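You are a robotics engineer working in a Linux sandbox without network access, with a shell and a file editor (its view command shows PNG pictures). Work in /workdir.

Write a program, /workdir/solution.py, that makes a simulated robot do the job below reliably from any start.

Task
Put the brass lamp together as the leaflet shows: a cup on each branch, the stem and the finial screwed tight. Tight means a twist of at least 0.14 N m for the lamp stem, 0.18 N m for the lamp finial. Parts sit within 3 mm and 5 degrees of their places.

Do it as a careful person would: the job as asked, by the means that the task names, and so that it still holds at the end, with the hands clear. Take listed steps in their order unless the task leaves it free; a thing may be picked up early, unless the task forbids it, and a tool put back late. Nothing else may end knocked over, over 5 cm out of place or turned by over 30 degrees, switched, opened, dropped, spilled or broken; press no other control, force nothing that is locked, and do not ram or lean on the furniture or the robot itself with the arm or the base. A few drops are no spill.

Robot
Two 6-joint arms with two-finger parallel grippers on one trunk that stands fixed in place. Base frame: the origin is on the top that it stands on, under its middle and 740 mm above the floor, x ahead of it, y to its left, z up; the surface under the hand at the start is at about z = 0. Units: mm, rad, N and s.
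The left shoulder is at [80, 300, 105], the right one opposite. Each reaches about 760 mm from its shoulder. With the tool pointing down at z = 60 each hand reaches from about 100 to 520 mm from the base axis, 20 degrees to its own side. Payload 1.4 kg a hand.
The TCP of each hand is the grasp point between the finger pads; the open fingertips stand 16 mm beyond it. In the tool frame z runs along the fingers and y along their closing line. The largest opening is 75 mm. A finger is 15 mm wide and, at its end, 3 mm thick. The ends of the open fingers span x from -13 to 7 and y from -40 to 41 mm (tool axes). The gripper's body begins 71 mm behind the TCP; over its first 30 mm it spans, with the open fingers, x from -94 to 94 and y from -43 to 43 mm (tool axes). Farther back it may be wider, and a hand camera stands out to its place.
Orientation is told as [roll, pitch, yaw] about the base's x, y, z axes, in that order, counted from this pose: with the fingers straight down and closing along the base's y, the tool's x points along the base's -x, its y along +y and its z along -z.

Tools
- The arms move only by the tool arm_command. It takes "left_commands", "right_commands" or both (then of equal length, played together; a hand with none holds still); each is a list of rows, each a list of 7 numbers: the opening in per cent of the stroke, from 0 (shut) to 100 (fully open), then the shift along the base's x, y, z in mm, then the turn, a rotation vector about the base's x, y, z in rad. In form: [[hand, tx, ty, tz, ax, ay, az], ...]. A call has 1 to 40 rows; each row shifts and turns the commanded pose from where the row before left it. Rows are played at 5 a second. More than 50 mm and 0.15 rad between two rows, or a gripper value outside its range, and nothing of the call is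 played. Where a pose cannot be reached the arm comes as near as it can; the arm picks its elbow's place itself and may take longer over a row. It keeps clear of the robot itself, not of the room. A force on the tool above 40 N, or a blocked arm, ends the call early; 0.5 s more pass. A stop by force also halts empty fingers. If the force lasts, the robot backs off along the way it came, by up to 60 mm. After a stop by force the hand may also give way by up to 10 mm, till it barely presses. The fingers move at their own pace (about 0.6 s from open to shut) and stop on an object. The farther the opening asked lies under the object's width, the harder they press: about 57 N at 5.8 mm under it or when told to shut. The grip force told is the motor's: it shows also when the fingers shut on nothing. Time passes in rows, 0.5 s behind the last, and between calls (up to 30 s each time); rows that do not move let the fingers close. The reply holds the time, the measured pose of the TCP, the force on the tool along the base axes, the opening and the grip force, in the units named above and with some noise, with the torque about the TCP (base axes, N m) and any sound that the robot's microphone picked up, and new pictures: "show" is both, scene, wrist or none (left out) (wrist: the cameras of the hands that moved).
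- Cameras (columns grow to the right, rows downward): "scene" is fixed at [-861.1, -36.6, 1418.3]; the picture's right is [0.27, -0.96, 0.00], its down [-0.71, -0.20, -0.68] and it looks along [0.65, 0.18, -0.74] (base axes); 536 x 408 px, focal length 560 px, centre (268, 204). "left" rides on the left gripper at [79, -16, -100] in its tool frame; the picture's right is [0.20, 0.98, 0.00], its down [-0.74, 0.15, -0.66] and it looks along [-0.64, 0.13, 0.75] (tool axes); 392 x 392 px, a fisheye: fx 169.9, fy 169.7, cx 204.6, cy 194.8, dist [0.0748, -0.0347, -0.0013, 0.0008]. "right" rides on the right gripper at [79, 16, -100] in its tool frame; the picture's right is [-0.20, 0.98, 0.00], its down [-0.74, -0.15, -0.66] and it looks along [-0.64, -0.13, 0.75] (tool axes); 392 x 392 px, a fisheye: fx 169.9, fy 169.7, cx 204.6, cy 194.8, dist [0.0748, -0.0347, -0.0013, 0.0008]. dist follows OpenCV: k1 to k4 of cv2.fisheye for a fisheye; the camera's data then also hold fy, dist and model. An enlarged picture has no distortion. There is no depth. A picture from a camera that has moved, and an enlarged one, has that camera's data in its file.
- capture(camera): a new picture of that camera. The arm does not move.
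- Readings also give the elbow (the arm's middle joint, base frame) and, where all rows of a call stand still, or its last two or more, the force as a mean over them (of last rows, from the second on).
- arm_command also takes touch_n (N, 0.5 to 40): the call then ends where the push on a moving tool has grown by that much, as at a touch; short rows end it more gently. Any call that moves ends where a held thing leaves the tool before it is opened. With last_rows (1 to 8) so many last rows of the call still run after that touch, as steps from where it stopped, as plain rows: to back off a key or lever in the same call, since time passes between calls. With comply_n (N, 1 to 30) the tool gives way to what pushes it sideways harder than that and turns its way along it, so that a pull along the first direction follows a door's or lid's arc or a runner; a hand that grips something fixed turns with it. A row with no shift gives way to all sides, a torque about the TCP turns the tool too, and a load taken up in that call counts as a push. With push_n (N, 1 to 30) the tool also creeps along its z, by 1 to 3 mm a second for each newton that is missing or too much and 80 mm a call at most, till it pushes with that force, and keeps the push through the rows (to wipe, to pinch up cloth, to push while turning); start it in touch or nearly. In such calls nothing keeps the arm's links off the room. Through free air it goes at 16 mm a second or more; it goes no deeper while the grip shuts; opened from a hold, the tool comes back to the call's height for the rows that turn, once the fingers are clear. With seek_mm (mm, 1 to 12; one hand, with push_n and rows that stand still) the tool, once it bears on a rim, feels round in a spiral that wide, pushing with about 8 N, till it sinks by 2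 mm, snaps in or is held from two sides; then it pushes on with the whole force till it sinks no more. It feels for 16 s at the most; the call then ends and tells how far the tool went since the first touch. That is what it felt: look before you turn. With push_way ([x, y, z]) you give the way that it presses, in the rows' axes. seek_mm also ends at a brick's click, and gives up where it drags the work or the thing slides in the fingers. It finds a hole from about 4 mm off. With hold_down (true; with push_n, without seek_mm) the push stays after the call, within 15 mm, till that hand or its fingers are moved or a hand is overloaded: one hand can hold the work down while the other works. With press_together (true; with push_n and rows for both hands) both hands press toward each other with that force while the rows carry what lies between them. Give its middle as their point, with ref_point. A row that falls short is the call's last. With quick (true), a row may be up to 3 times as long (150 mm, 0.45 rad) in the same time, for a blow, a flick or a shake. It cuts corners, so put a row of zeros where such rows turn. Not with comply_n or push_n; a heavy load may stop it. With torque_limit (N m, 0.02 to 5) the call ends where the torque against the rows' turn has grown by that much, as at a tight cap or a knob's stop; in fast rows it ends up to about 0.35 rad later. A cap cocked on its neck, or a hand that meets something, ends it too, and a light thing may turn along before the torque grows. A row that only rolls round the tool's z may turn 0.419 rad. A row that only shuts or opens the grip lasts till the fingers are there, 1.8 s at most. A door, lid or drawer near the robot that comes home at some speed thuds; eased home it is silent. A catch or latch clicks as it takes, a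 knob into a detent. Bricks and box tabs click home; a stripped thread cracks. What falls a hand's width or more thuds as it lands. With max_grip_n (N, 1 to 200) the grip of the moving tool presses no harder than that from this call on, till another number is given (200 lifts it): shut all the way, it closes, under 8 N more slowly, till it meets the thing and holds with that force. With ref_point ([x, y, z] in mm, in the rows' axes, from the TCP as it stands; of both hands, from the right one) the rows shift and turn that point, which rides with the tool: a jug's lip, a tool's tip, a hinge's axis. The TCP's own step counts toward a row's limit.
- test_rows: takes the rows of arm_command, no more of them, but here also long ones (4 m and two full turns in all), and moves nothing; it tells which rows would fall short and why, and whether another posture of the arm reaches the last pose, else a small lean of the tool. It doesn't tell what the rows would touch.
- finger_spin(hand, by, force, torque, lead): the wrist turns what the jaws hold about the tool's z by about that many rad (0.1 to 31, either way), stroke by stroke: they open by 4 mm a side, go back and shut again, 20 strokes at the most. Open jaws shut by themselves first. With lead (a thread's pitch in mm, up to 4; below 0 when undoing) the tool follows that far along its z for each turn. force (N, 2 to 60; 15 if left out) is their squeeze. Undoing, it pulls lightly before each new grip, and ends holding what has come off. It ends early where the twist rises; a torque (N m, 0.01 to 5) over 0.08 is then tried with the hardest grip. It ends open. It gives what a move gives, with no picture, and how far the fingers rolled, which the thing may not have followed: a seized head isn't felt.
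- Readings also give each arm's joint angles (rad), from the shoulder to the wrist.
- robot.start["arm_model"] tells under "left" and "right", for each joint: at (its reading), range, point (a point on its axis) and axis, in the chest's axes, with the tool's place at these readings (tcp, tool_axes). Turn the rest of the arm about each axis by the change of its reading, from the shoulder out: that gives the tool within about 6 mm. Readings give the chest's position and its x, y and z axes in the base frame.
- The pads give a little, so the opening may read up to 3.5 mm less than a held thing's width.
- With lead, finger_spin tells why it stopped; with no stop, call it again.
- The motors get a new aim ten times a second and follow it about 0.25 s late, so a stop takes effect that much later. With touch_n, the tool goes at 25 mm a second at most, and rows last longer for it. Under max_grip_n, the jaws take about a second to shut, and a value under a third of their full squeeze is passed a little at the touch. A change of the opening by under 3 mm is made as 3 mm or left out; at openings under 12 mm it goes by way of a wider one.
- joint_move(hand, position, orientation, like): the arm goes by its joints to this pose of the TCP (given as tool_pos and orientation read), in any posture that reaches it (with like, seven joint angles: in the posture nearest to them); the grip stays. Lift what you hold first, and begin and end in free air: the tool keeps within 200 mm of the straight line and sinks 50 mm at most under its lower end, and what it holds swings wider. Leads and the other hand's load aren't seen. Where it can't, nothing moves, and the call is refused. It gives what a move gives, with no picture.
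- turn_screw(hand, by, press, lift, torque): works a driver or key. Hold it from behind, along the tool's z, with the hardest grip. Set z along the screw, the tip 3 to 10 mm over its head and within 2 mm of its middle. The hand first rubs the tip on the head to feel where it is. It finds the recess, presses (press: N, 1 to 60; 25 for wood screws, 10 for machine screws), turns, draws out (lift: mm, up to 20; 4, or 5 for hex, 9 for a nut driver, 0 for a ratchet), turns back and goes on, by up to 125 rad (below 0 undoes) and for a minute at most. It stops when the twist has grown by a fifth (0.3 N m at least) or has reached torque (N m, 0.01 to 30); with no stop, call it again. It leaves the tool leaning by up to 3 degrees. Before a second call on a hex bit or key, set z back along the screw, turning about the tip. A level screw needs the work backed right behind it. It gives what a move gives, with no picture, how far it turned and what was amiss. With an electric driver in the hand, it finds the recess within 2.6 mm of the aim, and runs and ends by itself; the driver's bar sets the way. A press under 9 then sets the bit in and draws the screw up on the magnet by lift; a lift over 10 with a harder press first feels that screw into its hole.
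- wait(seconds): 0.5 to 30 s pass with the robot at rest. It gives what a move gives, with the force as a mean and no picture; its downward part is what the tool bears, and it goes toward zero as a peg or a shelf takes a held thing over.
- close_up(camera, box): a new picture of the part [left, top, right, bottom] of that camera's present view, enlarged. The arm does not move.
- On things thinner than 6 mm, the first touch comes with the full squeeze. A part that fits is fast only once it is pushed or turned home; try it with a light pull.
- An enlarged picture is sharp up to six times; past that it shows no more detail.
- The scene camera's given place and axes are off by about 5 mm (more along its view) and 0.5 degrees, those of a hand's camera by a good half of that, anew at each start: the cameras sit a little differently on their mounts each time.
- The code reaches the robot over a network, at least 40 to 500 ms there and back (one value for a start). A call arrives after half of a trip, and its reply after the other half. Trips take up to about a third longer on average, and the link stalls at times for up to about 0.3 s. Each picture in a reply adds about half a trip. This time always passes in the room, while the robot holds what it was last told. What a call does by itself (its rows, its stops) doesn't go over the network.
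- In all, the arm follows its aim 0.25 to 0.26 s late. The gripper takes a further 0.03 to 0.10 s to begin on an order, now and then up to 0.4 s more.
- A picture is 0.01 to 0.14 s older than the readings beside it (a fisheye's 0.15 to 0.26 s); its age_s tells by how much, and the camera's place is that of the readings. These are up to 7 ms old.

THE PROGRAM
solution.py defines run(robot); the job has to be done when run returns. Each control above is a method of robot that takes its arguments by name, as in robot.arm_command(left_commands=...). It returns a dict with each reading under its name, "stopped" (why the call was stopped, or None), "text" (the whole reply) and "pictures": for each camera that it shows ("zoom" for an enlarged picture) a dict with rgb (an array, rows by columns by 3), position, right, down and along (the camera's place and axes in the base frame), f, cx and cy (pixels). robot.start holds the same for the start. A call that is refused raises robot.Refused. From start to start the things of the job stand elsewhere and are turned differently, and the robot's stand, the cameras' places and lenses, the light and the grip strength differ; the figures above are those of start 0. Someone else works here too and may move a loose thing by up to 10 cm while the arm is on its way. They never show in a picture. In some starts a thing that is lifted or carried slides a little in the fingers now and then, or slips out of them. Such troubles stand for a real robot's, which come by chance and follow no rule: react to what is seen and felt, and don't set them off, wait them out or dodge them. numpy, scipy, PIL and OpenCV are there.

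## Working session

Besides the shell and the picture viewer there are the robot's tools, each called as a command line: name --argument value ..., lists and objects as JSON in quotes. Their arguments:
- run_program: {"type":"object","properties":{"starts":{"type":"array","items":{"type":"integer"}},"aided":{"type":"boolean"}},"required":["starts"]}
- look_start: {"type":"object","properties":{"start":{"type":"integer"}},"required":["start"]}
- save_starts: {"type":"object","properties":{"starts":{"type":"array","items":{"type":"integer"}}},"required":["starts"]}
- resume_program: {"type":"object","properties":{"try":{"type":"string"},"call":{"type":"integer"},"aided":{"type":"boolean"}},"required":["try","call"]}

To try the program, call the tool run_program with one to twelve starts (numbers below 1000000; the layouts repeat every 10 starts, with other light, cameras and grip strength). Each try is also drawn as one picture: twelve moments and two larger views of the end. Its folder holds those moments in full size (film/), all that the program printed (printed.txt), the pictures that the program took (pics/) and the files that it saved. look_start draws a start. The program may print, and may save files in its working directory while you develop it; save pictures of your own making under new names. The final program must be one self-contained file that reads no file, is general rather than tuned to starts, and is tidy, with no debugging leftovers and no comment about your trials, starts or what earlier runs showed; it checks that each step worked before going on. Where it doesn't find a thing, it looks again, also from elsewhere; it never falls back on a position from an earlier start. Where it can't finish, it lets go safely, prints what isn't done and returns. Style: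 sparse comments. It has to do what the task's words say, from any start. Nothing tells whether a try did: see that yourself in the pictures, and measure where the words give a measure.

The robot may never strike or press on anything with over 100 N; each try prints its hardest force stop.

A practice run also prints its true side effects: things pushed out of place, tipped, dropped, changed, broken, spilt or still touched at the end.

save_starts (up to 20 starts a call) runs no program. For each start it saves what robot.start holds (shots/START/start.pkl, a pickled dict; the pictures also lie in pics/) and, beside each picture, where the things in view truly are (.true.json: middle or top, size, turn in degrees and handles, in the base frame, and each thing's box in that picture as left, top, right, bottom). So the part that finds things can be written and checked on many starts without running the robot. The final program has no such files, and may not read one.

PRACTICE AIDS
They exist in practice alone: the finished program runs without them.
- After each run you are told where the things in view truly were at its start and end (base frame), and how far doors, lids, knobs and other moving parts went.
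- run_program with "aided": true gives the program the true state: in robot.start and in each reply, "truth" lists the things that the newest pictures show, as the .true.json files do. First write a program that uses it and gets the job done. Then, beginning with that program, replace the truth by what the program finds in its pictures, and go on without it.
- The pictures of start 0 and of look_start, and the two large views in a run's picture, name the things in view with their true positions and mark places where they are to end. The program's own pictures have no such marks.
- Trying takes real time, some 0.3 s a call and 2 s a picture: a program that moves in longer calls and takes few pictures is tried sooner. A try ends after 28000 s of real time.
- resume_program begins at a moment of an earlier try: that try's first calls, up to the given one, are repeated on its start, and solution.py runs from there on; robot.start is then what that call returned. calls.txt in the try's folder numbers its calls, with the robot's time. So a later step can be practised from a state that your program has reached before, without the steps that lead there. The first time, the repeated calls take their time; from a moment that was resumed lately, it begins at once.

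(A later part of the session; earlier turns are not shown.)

run_program --starts '[160,161,162,163,164,165,166,167,168,169]' --aided false

```text
start 160: the program ran to its end; ended at 1651 s after 1065 calls; force stops 0; side effects: none; picture: runs/045_start160/film.png
truly, at the start (base frame, mm): lamp foot middle [308.0, 136.0, 60.0], turned -49.0 degrees; lamp branch middle [548.0, 587.0, 21.0], turned 178.0 degrees; oil cup middle [133.0, 213.0, 16.0], turned 168.0 degrees; lamp branch middle [466.0, 520.0, 21.0], turned 7.0 degrees; oil cup middle [82.0, 129.0, 16.0], turned 149.0 degrees; lamp branch middle [743.0, 301.0, 21.0], turned -32.0 degrees; oil cup middle [1.0, 158.0, 16.0], turned 125.0 degrees; lamp branch middle [493.0, 162.0, 21.0], turned 145.0 degrees; oil cup middle [268.0, 323.0, 16.0], turned 103.0 degrees; lamp branch middle [406.0, 261.0, 21.0], turned -14.0 degrees; oil cup middle [216.0, 4.0, 16.0], turned 156.0 degrees; drip dish middle [253.0, -74.0, 5.0], turned -59.0 degrees; ball spacer middle [619.0, 288.0, 11.0], turned -93.0 degrees; oil bowl middle [100.0, -123.0, 11.0], turned 107.0 degrees; lamp stem middle [326.0, -46.0, 15.0], turned -147.0 degrees; lamp finial middle [668.0, 524.0, 13.0], turned -32.0 degrees
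truly, at the end (base frame, mm): lamp foot middle [308.0, 136.0, 60.0], turned -49.0 degrees; lamp branch middle [302.0, 206.0, 112.0], turned 95.0 degrees; oil cup middle [252.0, 45.0, 138.0], turned -136.0 degrees; lamp branch middle [271.0, 76.0, 112.0], turned -121.0 degrees; oil cup middle [407.0, 178.0, 138.0], turned -173.0 degrees; lamp branch middle [354.0, 83.0, 112.0], turned -49.0 degrees; lamp branch middle [239.0, 152.0, 112.0], turned 167.0 degrees; oil cup middle [204.0, 160.0, 138.0], turned 44.0 degrees; lamp branch middle [372.0, 164.0, 112.0], turned 23.0 degrees; oil cup middle [378.0, 55.0, 138.0], turned 96.0 degrees; drip dish middle [308.0, 136.0, 189.0], turned -31.0 degrees; ball spacer middle [308.0, 136.0, 205.0], turned -129.0 degrees; oil bowl middle [308.0, 136.0, 227.0], turned 170.0 degrees; lamp stem middle [308.0, 136.0, 179.0], turned 123.0 degrees; lamp finial middle [308.0, 136.0, 267.0], turned -47.0 degrees; lid middle [205.0, -474.0, 190.0], turned -135.0 degrees
Trouble: no free path
The lamp is assembled.

start 161: the program ran to its end; ended at 1276 s after 1055 calls; force stops 0; side effects: none; picture: runs/045_start161/film.png
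truly, at the start (base frame, mm): lamp foot middle [394.0, 198.0, 60.0], turned 35.0 degrees; lamp branch middle [422.0, 603.0, 21.0], turned 58.0 degrees; oil cup middle [-80.0, 120.0, 16.0], turned -152.0 degrees; lamp branch middle [532.0, 228.0, 21.0], turned 132.0 degrees; oil cup middle [207.0, 312.0, 16.0], turned 102.0 degrees; lamp branch middle [293.0, 430.0, 21.0], turned -180.0 degrees; oil cup middle [84.0, -128.0, 16.0], turned 40.0 degrees; lamp branch middle [497.0, 686.0, 21.0], turned -22.0 degrees; oil cup middle [223.0, 172.0, 16.0], turned 141.0 degrees; lamp branch middle [690.0, 283.0, 21.0], turned -50.0 degrees; oil cup middle [76.0, 159.0, 16.0], turned 65.0 degrees; drip dish middle [146.0, 224.0, 5.0], turned -121.0 degrees; ball spacer middle [351.0, 328.0, 11.0], turned -4.0 degrees; oil bowl middle [255.0, -11.0, 11.0], turned -112.0 degrees; lamp stem middle [431.0, 76.0, 14.0], turned 42.0 degrees; lamp finial middle [674.0, 535.0, 13.0], turned -148.0 degrees
truly, at the end (base frame, mm): lamp foot middle [426.0, 255.0, 60.0], turned 34.0 degrees; lamp branch middle [485.0, 295.0, 112.0], turned 34.0 degrees; oil cup middle [389.0, 155.0, 138.0], turned -54.0 degrees; lamp branch middle [356.0, 258.0, 112.0], turned 178.0 degrees; oil cup middle [512.0, 189.0, 138.0], turned 33.0 degrees; lamp branch middle [407.0, 323.0, 112.0], turned 106.0 degrees; oil cup middle [516.0, 316.0, 138.0], turned 146.0 degrees; lamp branch middle [402.0, 189.0, 112.0], turned -110.0 degrees; oil cup middle [319.0, 259.0, 138.0], turned 156.0 degrees; lamp branch middle [482.0, 212.0, 112.0], turned -38.0 degrees; oil cup middle [397.0, 358.0, 138.0], turned -97.0 degrees; drip dish middle [426.0, 255.0, 189.0], turned -41.0 degrees; ball spacer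 middle [427.0, 255.0, 205.0], turned -29.0 degrees; oil bowl middle [427.0, 255.0, 227.0], turned -59.0 degrees; lamp stem middle [426.0, 255.0, 179.0], turned 138.0 degrees; lamp finial middle [426.0, 255.0, 267.0], turned 85.0 degrees
Trouble: the spacer has moved
The lamp is assembled.

start 162: the program ran to its end; ended at 1313 s after 1015 calls; force stops 0; side effects: none; picture: runs/045_start162/film.png
truly, at the start (base frame, mm): lamp foot middle [389.0, 156.0, 60.0], turned -137.0 degrees; lamp branch middle [796.0, 356.0, 21.0], turned 41.0 degrees; oil cup middle [230.0, 98.0, 16.0], turned 23.0 degrees; lamp branch middle [333.0, 360.0, 21.0], turned 20.0 degrees; oil cup middle [179.0, 227.0, 16.0], turned -7.0 degrees; lamp branch middle [576.0, 158.0, 21.0], turned 150.0 degrees; oil cup middle [181.0, -152.0, 16.0], turned -161.0 degrees; lamp branch middle [663.0, 507.0, 21.0], turned -67.0 degrees; oil cup middle [432.0, 15.0, 16.0], turned 38.0 degrees; lamp branch middle [446.0, 287.0, 21.0], turned 113.0 degrees; oil cup middle [286.0, 257.0, 16.0], turned 97.0 degrees; drip dish middle [295.0, -29.0, 5.0], turned 180.0 degrees; ball spacer middle [406.0, 488.0, 11.0], turned -175.0 degrees; oil bowl middle [266.0, -239.0, 11.0], turned 81.0 degrees; lamp stem middle [690.0, 349.0, 14.0], turned -113.0 degrees; lamp finial middle [806.0, 266.0, 13.0], turned -18.0 degrees
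truly, at the end (base frame, mm): lamp foot middle [390.0, 156.0, 60.0], turned -138.0 degrees; lamp branch middle [460.0, 164.0, 112.0], turned 6.0 degrees; oil cup middle [496.0, 168.0, 138.0], turned 43.0 degrees; lamp branch middle [403.0, 225.0, 112.0], turned 78.0 degrees; oil cup middle [310.0, 84.0, 138.0], turned -65.0 degrees; lamp branch middle [328.0, 191.0, 112.0], turned 150.0 degrees; oil cup middle [297.0, 209.0, 138.0], turned -110.0 degrees; lamp branch middle [418.0, 92.0, 112.0], turned -66.0 degrees; oil cup middle [410.0, 261.0, 138.0], turned -54.0 degrees; lamp branch middle [337.0, 109.0, 112.0], turned -138.0 degrees; oil cup middle [433.0, 58.0, 138.0], turned 109.0 degrees; drip dish middle [390.0, 156.0, 189.0], turned -148.0 degrees; ball spacer middle [390.0, 156.0, 205.0], turned 133.0 degrees; oil bowl middle [390.0, 156.0, 227.0], turned 123.0 degrees; lamp stem middle [390.0, 156.0, 179.0], turned 59.0 degrees; lamp finial middle [390.0, 156.0, 267.0], turned -91.0 degrees
The lamp is assembled.

start 163: the program ran to its end; ended at 1456 s after 1137 calls; force stops 0; side effects: none; picture: runs/045_start163/film.png
truly, at the start (base frame, mm): lamp foot middle [437.0, 208.0, 60.0], turned 131.0 degrees; lamp branch middle [435.0, 518.0, 21.0], turned -107.0 degrees; oil cup middle [127.0, 80.0, 16.0], turned -47.0 degrees; lamp branch middle [772.0, 394.0, 21.0], turned 146.0 degrees; oil cup middle [429.0, 6.0, 16.0], turned 128.0 degrees; lamp branch middle [740.0, 250.0, 21.0], turned 91.0 degrees; oil cup middle [30.0, 126.0, 16.0], turned 13.0 degrees; lamp branch middle [332.0, 267.0, 21.0], turned -144.0 degrees; oil cup middle [183.0, 136.0, 16.0], turned 63.0 degrees; lamp branch middle [595.0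, 280.0, 9.0], turned -167.0 degrees; oil cup middle [239.0, 94.0, 16.0], turned -44.0 degrees; drip dish middle [127.0, -117.0, 5.0], turned -103.0 degrees; ball spacer middle [386.0, 370.0, 11.0], turned -149.0 degrees; oil bowl middle [258.0, -171.0, 11.0], turned 148.0 degrees; lamp stem middle [337.0, 135.0, 14.0], turned -45.0 degrees; lamp finial middle [586.0, 121.0, 13.0], turned -58.0 degrees
truly, at the end (base frame, mm): lamp foot middle [437.0, 208.0, 60.0], turned 131.0 degrees; lamp branch middle [373.0, 180.0, 112.0], turned -157.0 degrees; oil cup middle [339.0, 165.0, 138.0], turned 3.0 degrees; lamp branch middle [391.0, 261.0, 112.0], turned 131.0 degrees; oil cup middle [542.0, 185.0, 138.0], turned 159.0 degrees; lamp branch middle [473.0, 269.0, 112.0], turned 59.0 degrees; oil cup middle [448.0, 102.0, 138.0], turned 54.0 degrees; lamp branch middle [444.0, 138.0, 112.0], turned -85.0 degrees; oil cup middle [493.0, 300.0, 138.0], turned 151.0 degrees; lamp branch middle [506.0, 192.0, 112.0], turned -13.0 degrees; oil cup middle [367.0, 289.0, 138.0], turned 3.0 degrees; drip dish middle [437.0, 209.0, 189.0], turned -36.0 degrees; ball spacer middle [438.0, 208.0, 205.0], turned -170.0 degrees; oil bowl middle [437.0, 208.0, 227.0], turned -158.0 degrees; lamp stem middle [437.0, 208.0, 179.0], turned 139.0 degrees; lamp finial middle [437.0, 208.0, 267.0], turned 70.0 degrees
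Trouble: stopped in row 9 (left hand): the held thing left the tool; the commanded pose is now the measured one
Trouble: stopped in row 5 (left hand): the held thing left the tool; the commanded pose is now the measured one
Trouble: stopped in row 5 (left hand): the held thing left the tool; the commanded pose is now the measured one
The lamp is assembled.

start 164: the program ran to its end; ended at 1071 s after 897 calls; force stops 0; side effects: none; picture: runs/045_start164/film.png
truly, at the start (base frame, mm): lamp foot middle [410.0, 156.0, 60.0], turned -135.0 degrees; lamp branch middle [761.0, 364.0, 21.0], turned 141.0 degrees; oil cup middle [268.0, 168.0, 16.0], turned -120.0 degrees; lamp branch middle [662.0, 557.0, 21.0], turned 123.0 degrees; oil cup middle [200.0, -144.0, 16.0], turned -149.0 degrees; lamp branch middle [519.0, 485.0, 21.0], turned -35.0 degrees; oil cup middle [207.0, 235.0, 16.0], turned -72.0 degrees; lamp branch middle [564.0, 154.0, 21.0], turned -42.0 degrees; oil cup middle [490.0, 37.0, 16.0], turned -65.0 degrees; lamp branch middle [252.0, 334.0, 21.0], turned -14.0 degrees; oil cup middle [251.0, -1.0, 16.0], turned 158.0 degrees; drip dish middle [338.0, 256.0, 5.0], turned -28.0 degrees; ball spacer middle [420.0, 487.0, 11.0], turned 59.0 degrees; oil bowl middle [321.0, -226.0, 11.0], turned 125.0 degrees; lamp stem middle [482.0, 243.0, 16.0], turned 113.0 degrees; lamp finial middle [663.0, 269.0, 13.0], turned 142.0 degrees
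truly, at the end (base frame, mm): lamp foot middle [410.0, 156.0, 60.0], turned -135.0 degrees; lamp branch middle [442.0, 93.0, 112.0], turned -63.0 degrees; oil cup middle [334.0, 81.0, 138.0], turned -110.0 degrees; lamp branch middle [422.0, 225.0, 112.0], turned 81.0 degrees; oil cup middle [517.0, 172.0, 138.0], turned -105.0 degrees; lamp branch middle [480.0, 166.0, 112.0], turned 9.0 degrees; oil cup middle [459.0, 60.0, 138.0], turned -104.0 degrees; lamp branch middle [360.0, 106.0, 112.0], turned -135.0 degrees; oil cup middle [428.0, 261.0, 138.0], turned -166.0 degrees; lamp branch middle [347.0, 187.0, 112.0], turned 153.0 degrees; oil cup middle [315.0, 204.0, 138.0], turned -167.0 degrees; drip dish middle [410.0, 156.0, 189.0], turned 38.0 degrees; ball spacer middle [420.0, 487.0, 11.0], turned 59.0 degrees; oil bowl middle [321.0, -226.0, 11.0], turned 125.0 degrees; lamp stem middle [410.0, 156.0, 179.0], turned -139.0 degrees; lamp finial middle [663.0, 269.0, 13.0], turned 142.0 degrees
Trouble: the spacer is out of reach
Trouble: the branch cannot be set down as it is held
Trouble: stopped in row 6 (left hand): the held thing left the tool; the commanded pose is now the measured one
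Trouble: the spacer is out of reach
Trouble: the spacer is out of reach
Trouble: the spacer is out of reach
Trouble: the spacer is out of reach
Trouble: the spacer is out of reach
Trouble: the spacer is out of reach
Trouble: the spacer is out of reach
Trouble: the spacer is out of reach
Trouble: the spacer is out of reach
Trouble: the spacer is out of reach
Trouble: the spacer is out of reach
Trouble: the spacer is out of reach
Trouble: the spacer is out of reach
Trouble: the spacer is out of reach
Trouble: the spacer is out of reach
Trouble: the spacer is out of reach
Trouble: the spacer is out of reach
Trouble: the spacer is out of reach
Trouble: the spacer is out of reach
Trouble: the spacer is out of reach
Trouble: the spacer is out of reach
Trouble: the spacer is out of reach
Trouble: the spacer is out of reach
Trouble: the spacer is out of reach
Trouble: the spacer is out of reach
Trouble: the spacer is out of reach
Trouble: the spacer is out of reach
Trouble: the spacer is out of reach
Trouble: the spacer is out of reach
Trouble: the spacer is out of reach
Not done: 1 x spacer not fitted, 1 x bowl not fitted, 1 x finial not fitted.

start 165: the program ran to its end; ended at 1518 s after 987 calls; force stops 0; side effects: none; picture: runs/045_start165/film.png
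truly, at the start (base frame, mm): lamp foot middle [382.0, 190.0, 60.0], turned -138.0 degrees; lamp branch middle [703.0, 477.0, 21.0], turned -128.0 degrees; oil cup middle [486.0, 56.0, 16.0], turned -71.0 degrees; lamp branch middle [320.0, 344.0, 21.0], turned -33.0 degrees; oil cup middle [295.0, 3.0, 16.0], turned 52.0 degrees; lamp branch middle [494.0, 243.0, 21.0], turned -40.0 degrees; oil cup middle [110.0, 133.0, 16.0], turned 123.0 degrees; lamp branch middle [530.0, 455.0, 34.0], turned -109.0 degrees; oil cup middle [249.0, 269.0, 16.0], turned 35.0 degrees; lamp branch middle [620.0, 373.0, 21.0], turned -134.0 degrees; oil cup middle [122.0, -66.0, 16.0], turned 128.0 degrees; drip dish middle [250.0, 142.0, 5.0], turned -140.0 degrees; ball spacer middle [557.0, 130.0, 11.0], turned -76.0 degrees; oil bowl middle [177.0, 35.0, 11.0], turned 36.0 degrees; lamp stem middle [419.0, 493.0, 14.0], turned 5.0 degrees; lamp finial middle [800.0, 355.0, 13.0], turned -137.0 degrees
truly, at the end (base frame, mm): lamp foot middle [382.0, 190.0, 60.0], turned -138.0 degrees; lamp branch middle [330.0, 143.0, 112.0], turned -138.0 degrees; oil cup middle [404.0, 295.0, 138.0], turned -61.0 degrees; lamp branch middle [397.0, 259.0, 112.0], turned 78.0 degrees; oil cup middle [489.0, 202.0, 138.0], turned 95.0 degrees; lamp branch middle [452.0, 198.0, 112.0], turned 6.0 degrees; oil cup middle [289.0, 244.0, 138.0], turned 156.0 degrees; lamp branch middle [411.0, 126.0, 112.0], turned -66.0 degrees; oil cup middle [426.0, 92.0, 138.0], turned 41.0 degrees; lamp branch middle [321.0, 225.0, 112.0], turned 150.0 degrees; oil cup middle [302.0, 118.0, 138.0], turned 168.0 degrees; drip dish middle [382.0, 191.0, 189.0], turned -147.0 degrees; ball spacer middle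 [383.0, 190.0, 205.0], turned -124.0 degrees; oil bowl middle [383.0, 191.0, 227.0], turned 78.0 degrees; lamp stem middle [382.0, 190.0, 179.0], turned -163.0 degrees; lamp finial middle [382.0, 190.0, 267.0], turned 117.0 degrees
The lamp is assembled.

start 166: the program ran to its end; ended at 1650 s after 1190 calls; force stops 0; side effects: none; picture: runs/045_start166/film.png
truly, at the start (base frame, mm): lamp foot middle [330.0, 50.0, 60.0], turned -90.0 degrees; lamp branch middle [240.0, 342.0, 29.0], turned 172.0 degrees; oil cup middle [144.0, -121.0, 16.0], turned -124.0 degrees; lamp branch middle [137.0, 202.0, 21.0], turned -143.0 degrees; oil cup middle [169.0, 40.0, 16.0], turned 6.0 degrees; lamp branch middle [447.0, 286.0, 21.0], turned 63.0 degrees; oil cup middle [428.0, -344.0, 16.0], turned 90.0 degrees; lamp branch middle [231.0, 150.0, 21.0], turned 90.0 degrees; oil cup middle [369.0, -140.0, 16.0], turned -160.0 degrees; lamp branch middle [484.0, 5.0, 21.0], turned 133.0 degrees; oil cup middle [306.0, -223.0, 16.0], turned -156.0 degrees; drip dish middle [463.0, 93.0, 5.0], turned -134.0 degrees; ball spacer middle [473.0, 411.0, 11.0], turned 76.0 degrees; oil bowl middle [537.0, -231.0, 11.0], turned -99.0 degrees; lamp stem middle [304.0, 486.0, 14.0], turned 135.0 degrees; lamp finial middle [455.0, 179.0, 13.0], turned 93.0 degrees
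truly, at the end (base frame, mm): lamp foot middle [330.0, 50.0, 60.0], turned -90.0 degrees; lamp branch middle [289.0, 107.0, 112.0], turned 126.0 degrees; oil cup middle [267.0, 137.0, 138.0], turned -90.0 degrees; lamp branch middle [330.0, -20.0, 112.0], turned -90.0 degrees; oil cup middle [432.0, 17.0, 138.0], turned -100.0 degrees; lamp branch middle [397.0, 28.0, 112.0], turned -18.0 degrees; oil cup middle [228.0, 17.0, 138.0], turned 160.0 degrees; lamp branch middle [372.0, 107.0, 112.0], turned 54.0 degrees; oil cup middle [329.0, -57.0, 138.0], turned -169.0 degrees; lamp branch middle [263.0, 28.0, 112.0], turned -162.0 degrees; oil cup middle [394.0, 137.0, 138.0], turned 142.0 degrees; drip dish middle [330.0, 49.0, 189.0], turned -92.0 degrees; ball spacer middle [331.0, 50.0, 205.0], turned 13.0 degrees; oil bowl middle [330.0, 50.0, 227.0], turned -64.0 degrees; lamp stem middle [330.0, 50.0, 179.0], turned 145.0 degrees; lamp finial middle [330.0, 50.0, 267.0], turned 24.0 degrees
Trouble: the branch has moved
Trouble: the cup is not where it was
Trouble: stopped in row 6 (left hand): the held thing left the tool; the commanded pose is now the measured one
Trouble: stopped in row 5 (left hand): the held thing left the tool; the commanded pose is now the measured one
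Trouble: stopped in row 5 (right hand): the held thing left the tool; the commanded pose is now the measured one
The lamp is assembled.

start 167: the program ran to its end; ended at 1341 s after 1078 calls; force stops 0; side effects: none; picture: runs/045_start167/film.png
truly, at the start (base frame, mm): lamp foot middle [339.0, 156.0, 60.0], turned -135.0 degrees; lamp branch middle [565.0, 420.0, 33.0], turned -157.0 degrees; oil cup middle [297.0, 270.0, 16.0], turned -46.0 degrees; lamp branch middle [306.0, 468.0, 21.0], turned 16.0 degrees; oil cup middle [109.0, -62.0, 16.0], turned -65.0 degrees; lamp branch middle [707.0, 249.0, 21.0], turned -53.0 degrees; oil cup middle [124.0, 173.0, 16.0], turned 162.0 degrees; lamp branch middle [210.0, 234.0, 21.0], turned 98.0 degrees; oil cup middle [397.0, 1.0, 16.0], turned -178.0 degrees; lamp branch middle [563.0, 190.0, 21.0], turned 98.0 degrees; oil cup middle [154.0, 20.0, 16.0], turned -54.0 degrees; drip dish middle [288.0, -65.0, 5.0], turned 128.0 degrees; ball spacer middle [479.0, 132.0, 11.0], turned -94.0 degrees; oil bowl middle [308.0, -226.0, 11.0], turned 46.0 degrees; lamp stem middle [586.0, 306.0, 14.0], turned 11.0 degrees; lamp finial middle [445.0, 217.0, 13.0], turned 102.0 degrees
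truly, at the end (base frame, mm): lamp foot middle [339.0, 155.0, 60.0], turned -136.0 degrees; lamp branch middle [277.0, 188.0, 112.0], turned 152.0 degrees; oil cup middle [446.0, 171.0, 138.0], turned -29.0 degrees; lamp branch middle [409.0, 166.0, 112.0], turned 8.0 degrees; oil cup middle [388.0, 59.0, 138.0], turned 26.0 degrees; lamp branch middle [371.0, 93.0, 112.0], turned -64.0 degrees; oil cup middle [245.0, 206.0, 138.0], turned 156.0 degrees; lamp branch middle [351.0, 225.0, 112.0], turned 80.0 degrees; oil cup middle [356.0, 262.0, 138.0], turned -130.0 degrees; lamp branch middle [289.0, 106.0, 112.0], turned -136.0 degrees; oil cup middle [263.0, 80.0, 138.0], turned -31.0 degrees; drip dish middle [339.0, 156.0, 189.0], turned 162.0 degrees; ball spacer middle [339.0, 155.0, 205.0], turned -6.0 degrees; oil bowl middle [340.0, 155.0, 227.0], turned 88.0 degrees; lamp stem middle [339.0, 155.0, 179.0], turned 158.0 degrees; lamp finial middle [339.0, 155.0, 267.0], turned 34.0 degrees
Trouble: the bowl is not where it was
The lamp is assembled.

start 168: the program ran to its end; ended at 1527 s after 1037 calls; force stops 0; side effects: none; picture: runs/045_start168/film.png
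truly, at the start (base frame, mm): lamp foot middle [344.0, 216.0, 60.0], turned 137.0 degrees; lamp branch middle [652.0, 345.0, 21.0], turned 66.0 degrees; oil cup middle [192.0, 261.0, 16.0], turned -113.0 degrees; lamp branch middle [373.0, 353.0, 21.0], turned 132.0 degrees; oil cup middle [-34.0, 148.0, 16.0], turned -26.0 degrees; lamp branch middle [449.0, 302.0, 21.0], turned 39.0 degrees; oil cup middle [140.0, -12.0, 16.0], turned 55.0 degrees; lamp branch middle [615.0, 607.0, 21.0], turned -64.0 degrees; oil cup middle [162.0, 131.0, 16.0], turned 170.0 degrees; lamp branch middle [180.0, 377.0, 21.0], turned 114.0 degrees; oil cup middle [197.0, -104.0, 16.0], turned -78.0 degrees; drip dish middle [518.0, 270.0, 5.0], turned 71.0 degrees; ball spacer middle [281.0, 307.0, 11.0], turned -102.0 degrees; oil bowl middle [276.0, 57.0, 11.0], turned 51.0 degrees; lamp stem middle [386.0, 38.0, 14.0], turned -122.0 degrees; lamp finial middle [274.0, 435.0, 13.0], turned -2.0 degrees
truly, at the end (base frame, mm): lamp foot middle [344.0, 217.0, 60.0], turned 137.0 degrees; lamp branch middle [375.0, 280.0, 112.0], turned 65.0 degrees; oil cup middle [250.0, 165.0, 138.0], turned 147.0 degrees; lamp branch middle [293.0, 265.0, 112.0], turned 137.0 degrees; oil cup middle [265.0, 289.0, 138.0], turned 63.0 degrees; lamp branch middle [414.0, 208.0, 112.0], turned -7.0 degrees; oil cup middle [451.0, 203.0, 138.0], turned 117.0 degrees; lamp branch middle [358.0, 148.0, 112.0], turned -79.0 degrees; oil cup middle [391.0, 314.0, 138.0], turned -149.0 degrees; lamp branch middle [283.0, 183.0, 112.0], turned -151.0 degrees; oil cup middle [365.0, 112.0, 138.0], turned -37.0 degrees; drip dish middle [345.0, 216.0, 189.0], turned 84.0 degrees; ball spacer middle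 [345.0, 216.0, 205.0], turned -59.0 degrees; oil bowl middle [345.0, 216.0, 227.0], turned 68.0 degrees; lamp stem middle [344.0, 217.0, 179.0], turned 169.0 degrees; lamp finial middle [344.0, 217.0, 267.0], turned 32.0 degrees
Trouble: the cup is not where it was
Trouble: no free path
The lamp is assembled.

start 169: the program ran to its end; ended at 1709 s after 1155 calls; force stops 0; side effects: none; picture: runs/045_start169/film.png
truly, at the start (base frame, mm): lamp foot middle [365.0, 209.0, 60.0], turned 38.0 degrees; lamp branch middle [599.0, 278.0, 21.0], turned 52.0 degrees; oil cup middle [398.0, 79.0, 16.0], turned -53.0 degrees; lamp branch middle [648.0, 492.0, 21.0], turned 140.0 degrees; lamp branch middle [306.0, 396.0, 21.0], turned -46.0 degrees; oil cup middle [106.0, -25.0, 16.0], turned -73.0 degrees; lamp branch middle [212.0, 341.0, 21.0], turned -41.0 degrees; oil cup middle [219.0, -12.0, 16.0], turned 123.0 degrees; lamp branch middle [713.0, 387.0, 21.0], turned 32.0 degrees; oil cup middle [-11.0, 129.0, 16.0], turned -47.0 degrees; drip dish middle [530.0, 165.0, 5.0], turned 82.0 degrees; ball spacer middle [340.0, 12.0, 11.0], turned 65.0 degrees; oil bowl middle [295.0, -229.0, 11.0], turned -124.0 degrees; lamp stem middle [214.0, 208.0, 14.0], turned 144.0 degrees; lamp finial middle [624.0, 208.0, 13.0], turned 129.0 degrees; branch holder middle [488.0, 389.0, 13.0], turned -135.0 degrees
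truly, at the end (base frame, mm): lamp foot middle [363.0, 209.0, 60.0], turned 37.0 degrees; lamp branch middle [420.0, 251.0, 112.0], turned 37.0 degrees; oil cup middle [450.0, 273.0, 138.0], turned -166.0 degrees; lamp branch middle [341.0, 275.0, 112.0], turned 109.0 degrees; oil cup middle [332.0, 106.0, 138.0], turned 90.0 degrees; lamp branch middle [293.0, 208.0, 112.0], turned -179.0 degrees; oil cup middle [450.0, 146.0, 138.0], turned -17.0 degrees; lamp branch middle [343.0, 141.0, 112.0], turned -107.0 degrees; oil cup middle [256.0, 208.0, 138.0], turned 156.0 degrees; lamp branch middle [421.0, 168.0, 112.0], turned -35.0 degrees; oil cup middle [329.0, 310.0, 138.0], turned 37.0 degrees; drip dish middle [364.0, 209.0, 189.0], turned 132.0 degrees; ball spacer middle [363.0, 209.0, 205.0], turned 83.0 degrees; oil bowl middle [364.0, 209.0, 227.0], turned -83.0 degrees; lamp stem middle [363.0, 209.0, 179.0], turned 169.0 degrees; lamp finial middle [363.0, 209.0, 267.0], turned 22.0 degrees
The lamp is assembled.
```

View /workdir/runs/045_start164/film.png

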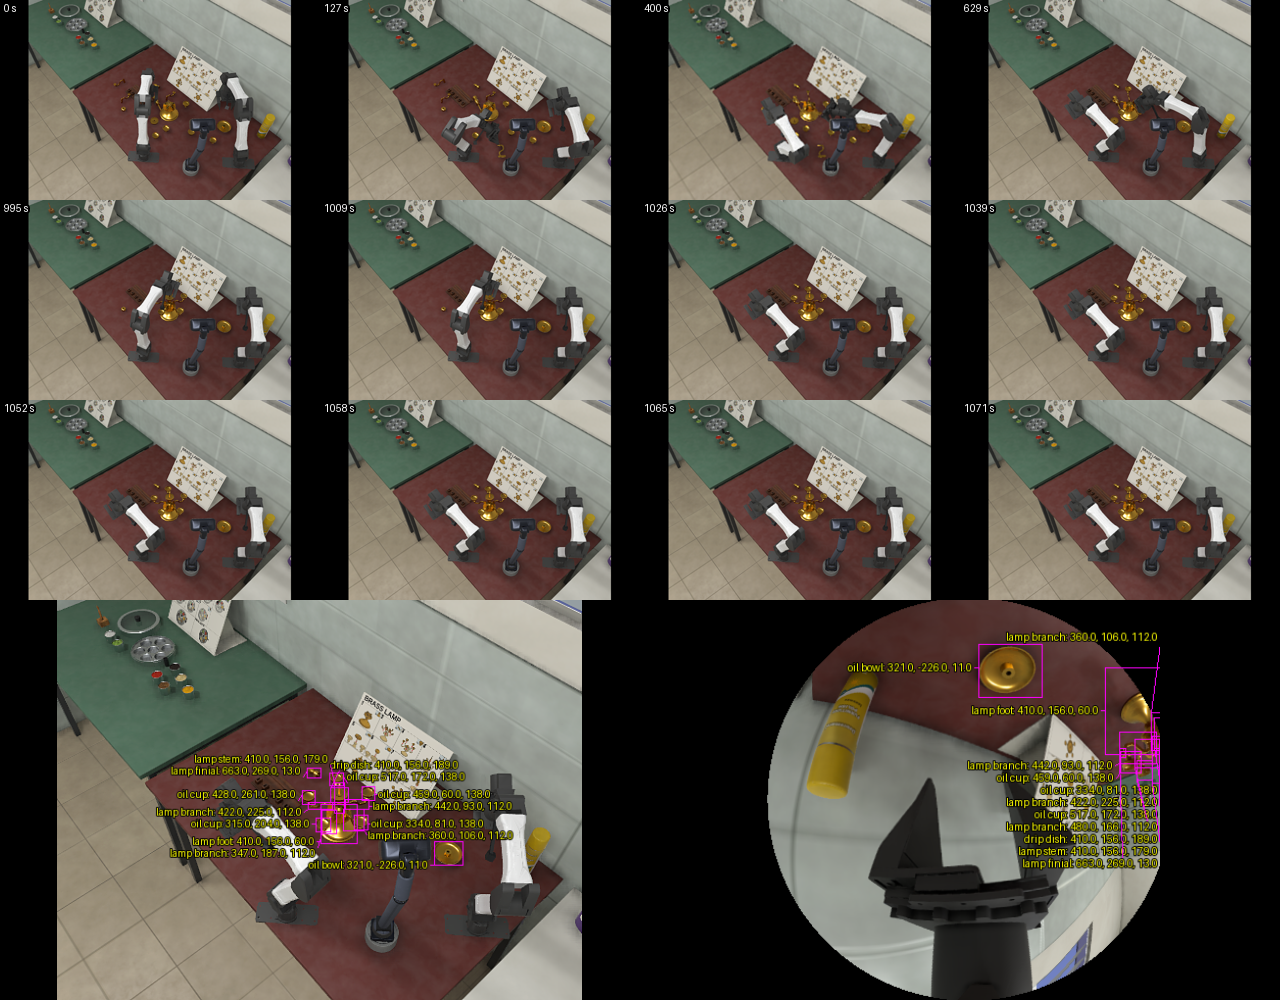

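```bash
cd /workdir && ls runs/045_start164 && ls runs/045_start164/pics | tail -8
```

```text
calls.txt
film
film.png
pics
printed.txt
solution.py
938_zoom.json
938_zoom.png
939_zoom.json
939_zoom.png
940_zoom.json
940_zoom.png
941_zoom.json
941_zoom.png
```

```bash
cd /workdir && wc -l src/* && grep -n "out of reach" src/*
```

```text
   256 src/a_geom.py
    82 src/b_parts.py
   211 src/c_vision.py
   114 src/d_body.py
    82 src/e_belief.py
   191 src/f_arm.py
   283 src/g_world.py
   134 src/h_moves.py
   169 src/i_grasps.py
   271 src/j_handle.py
   202 src/k_plan.py
   390 src/l_find.py
   233 src/m_main.py
  2618 total
src/d_body.py:40:    """Joint angles for any array of tool poses; nan where out of reach."""
src/f_arm.py:114:        stopped = reply['stopped'] or next((key for key in reply if 'out of reach' in key), None)
src/f_arm.py:157:            return 'out of reach'
src/k_plan.py:182:    raise Trouble(f'the {thing.kind} is out of reach')
```

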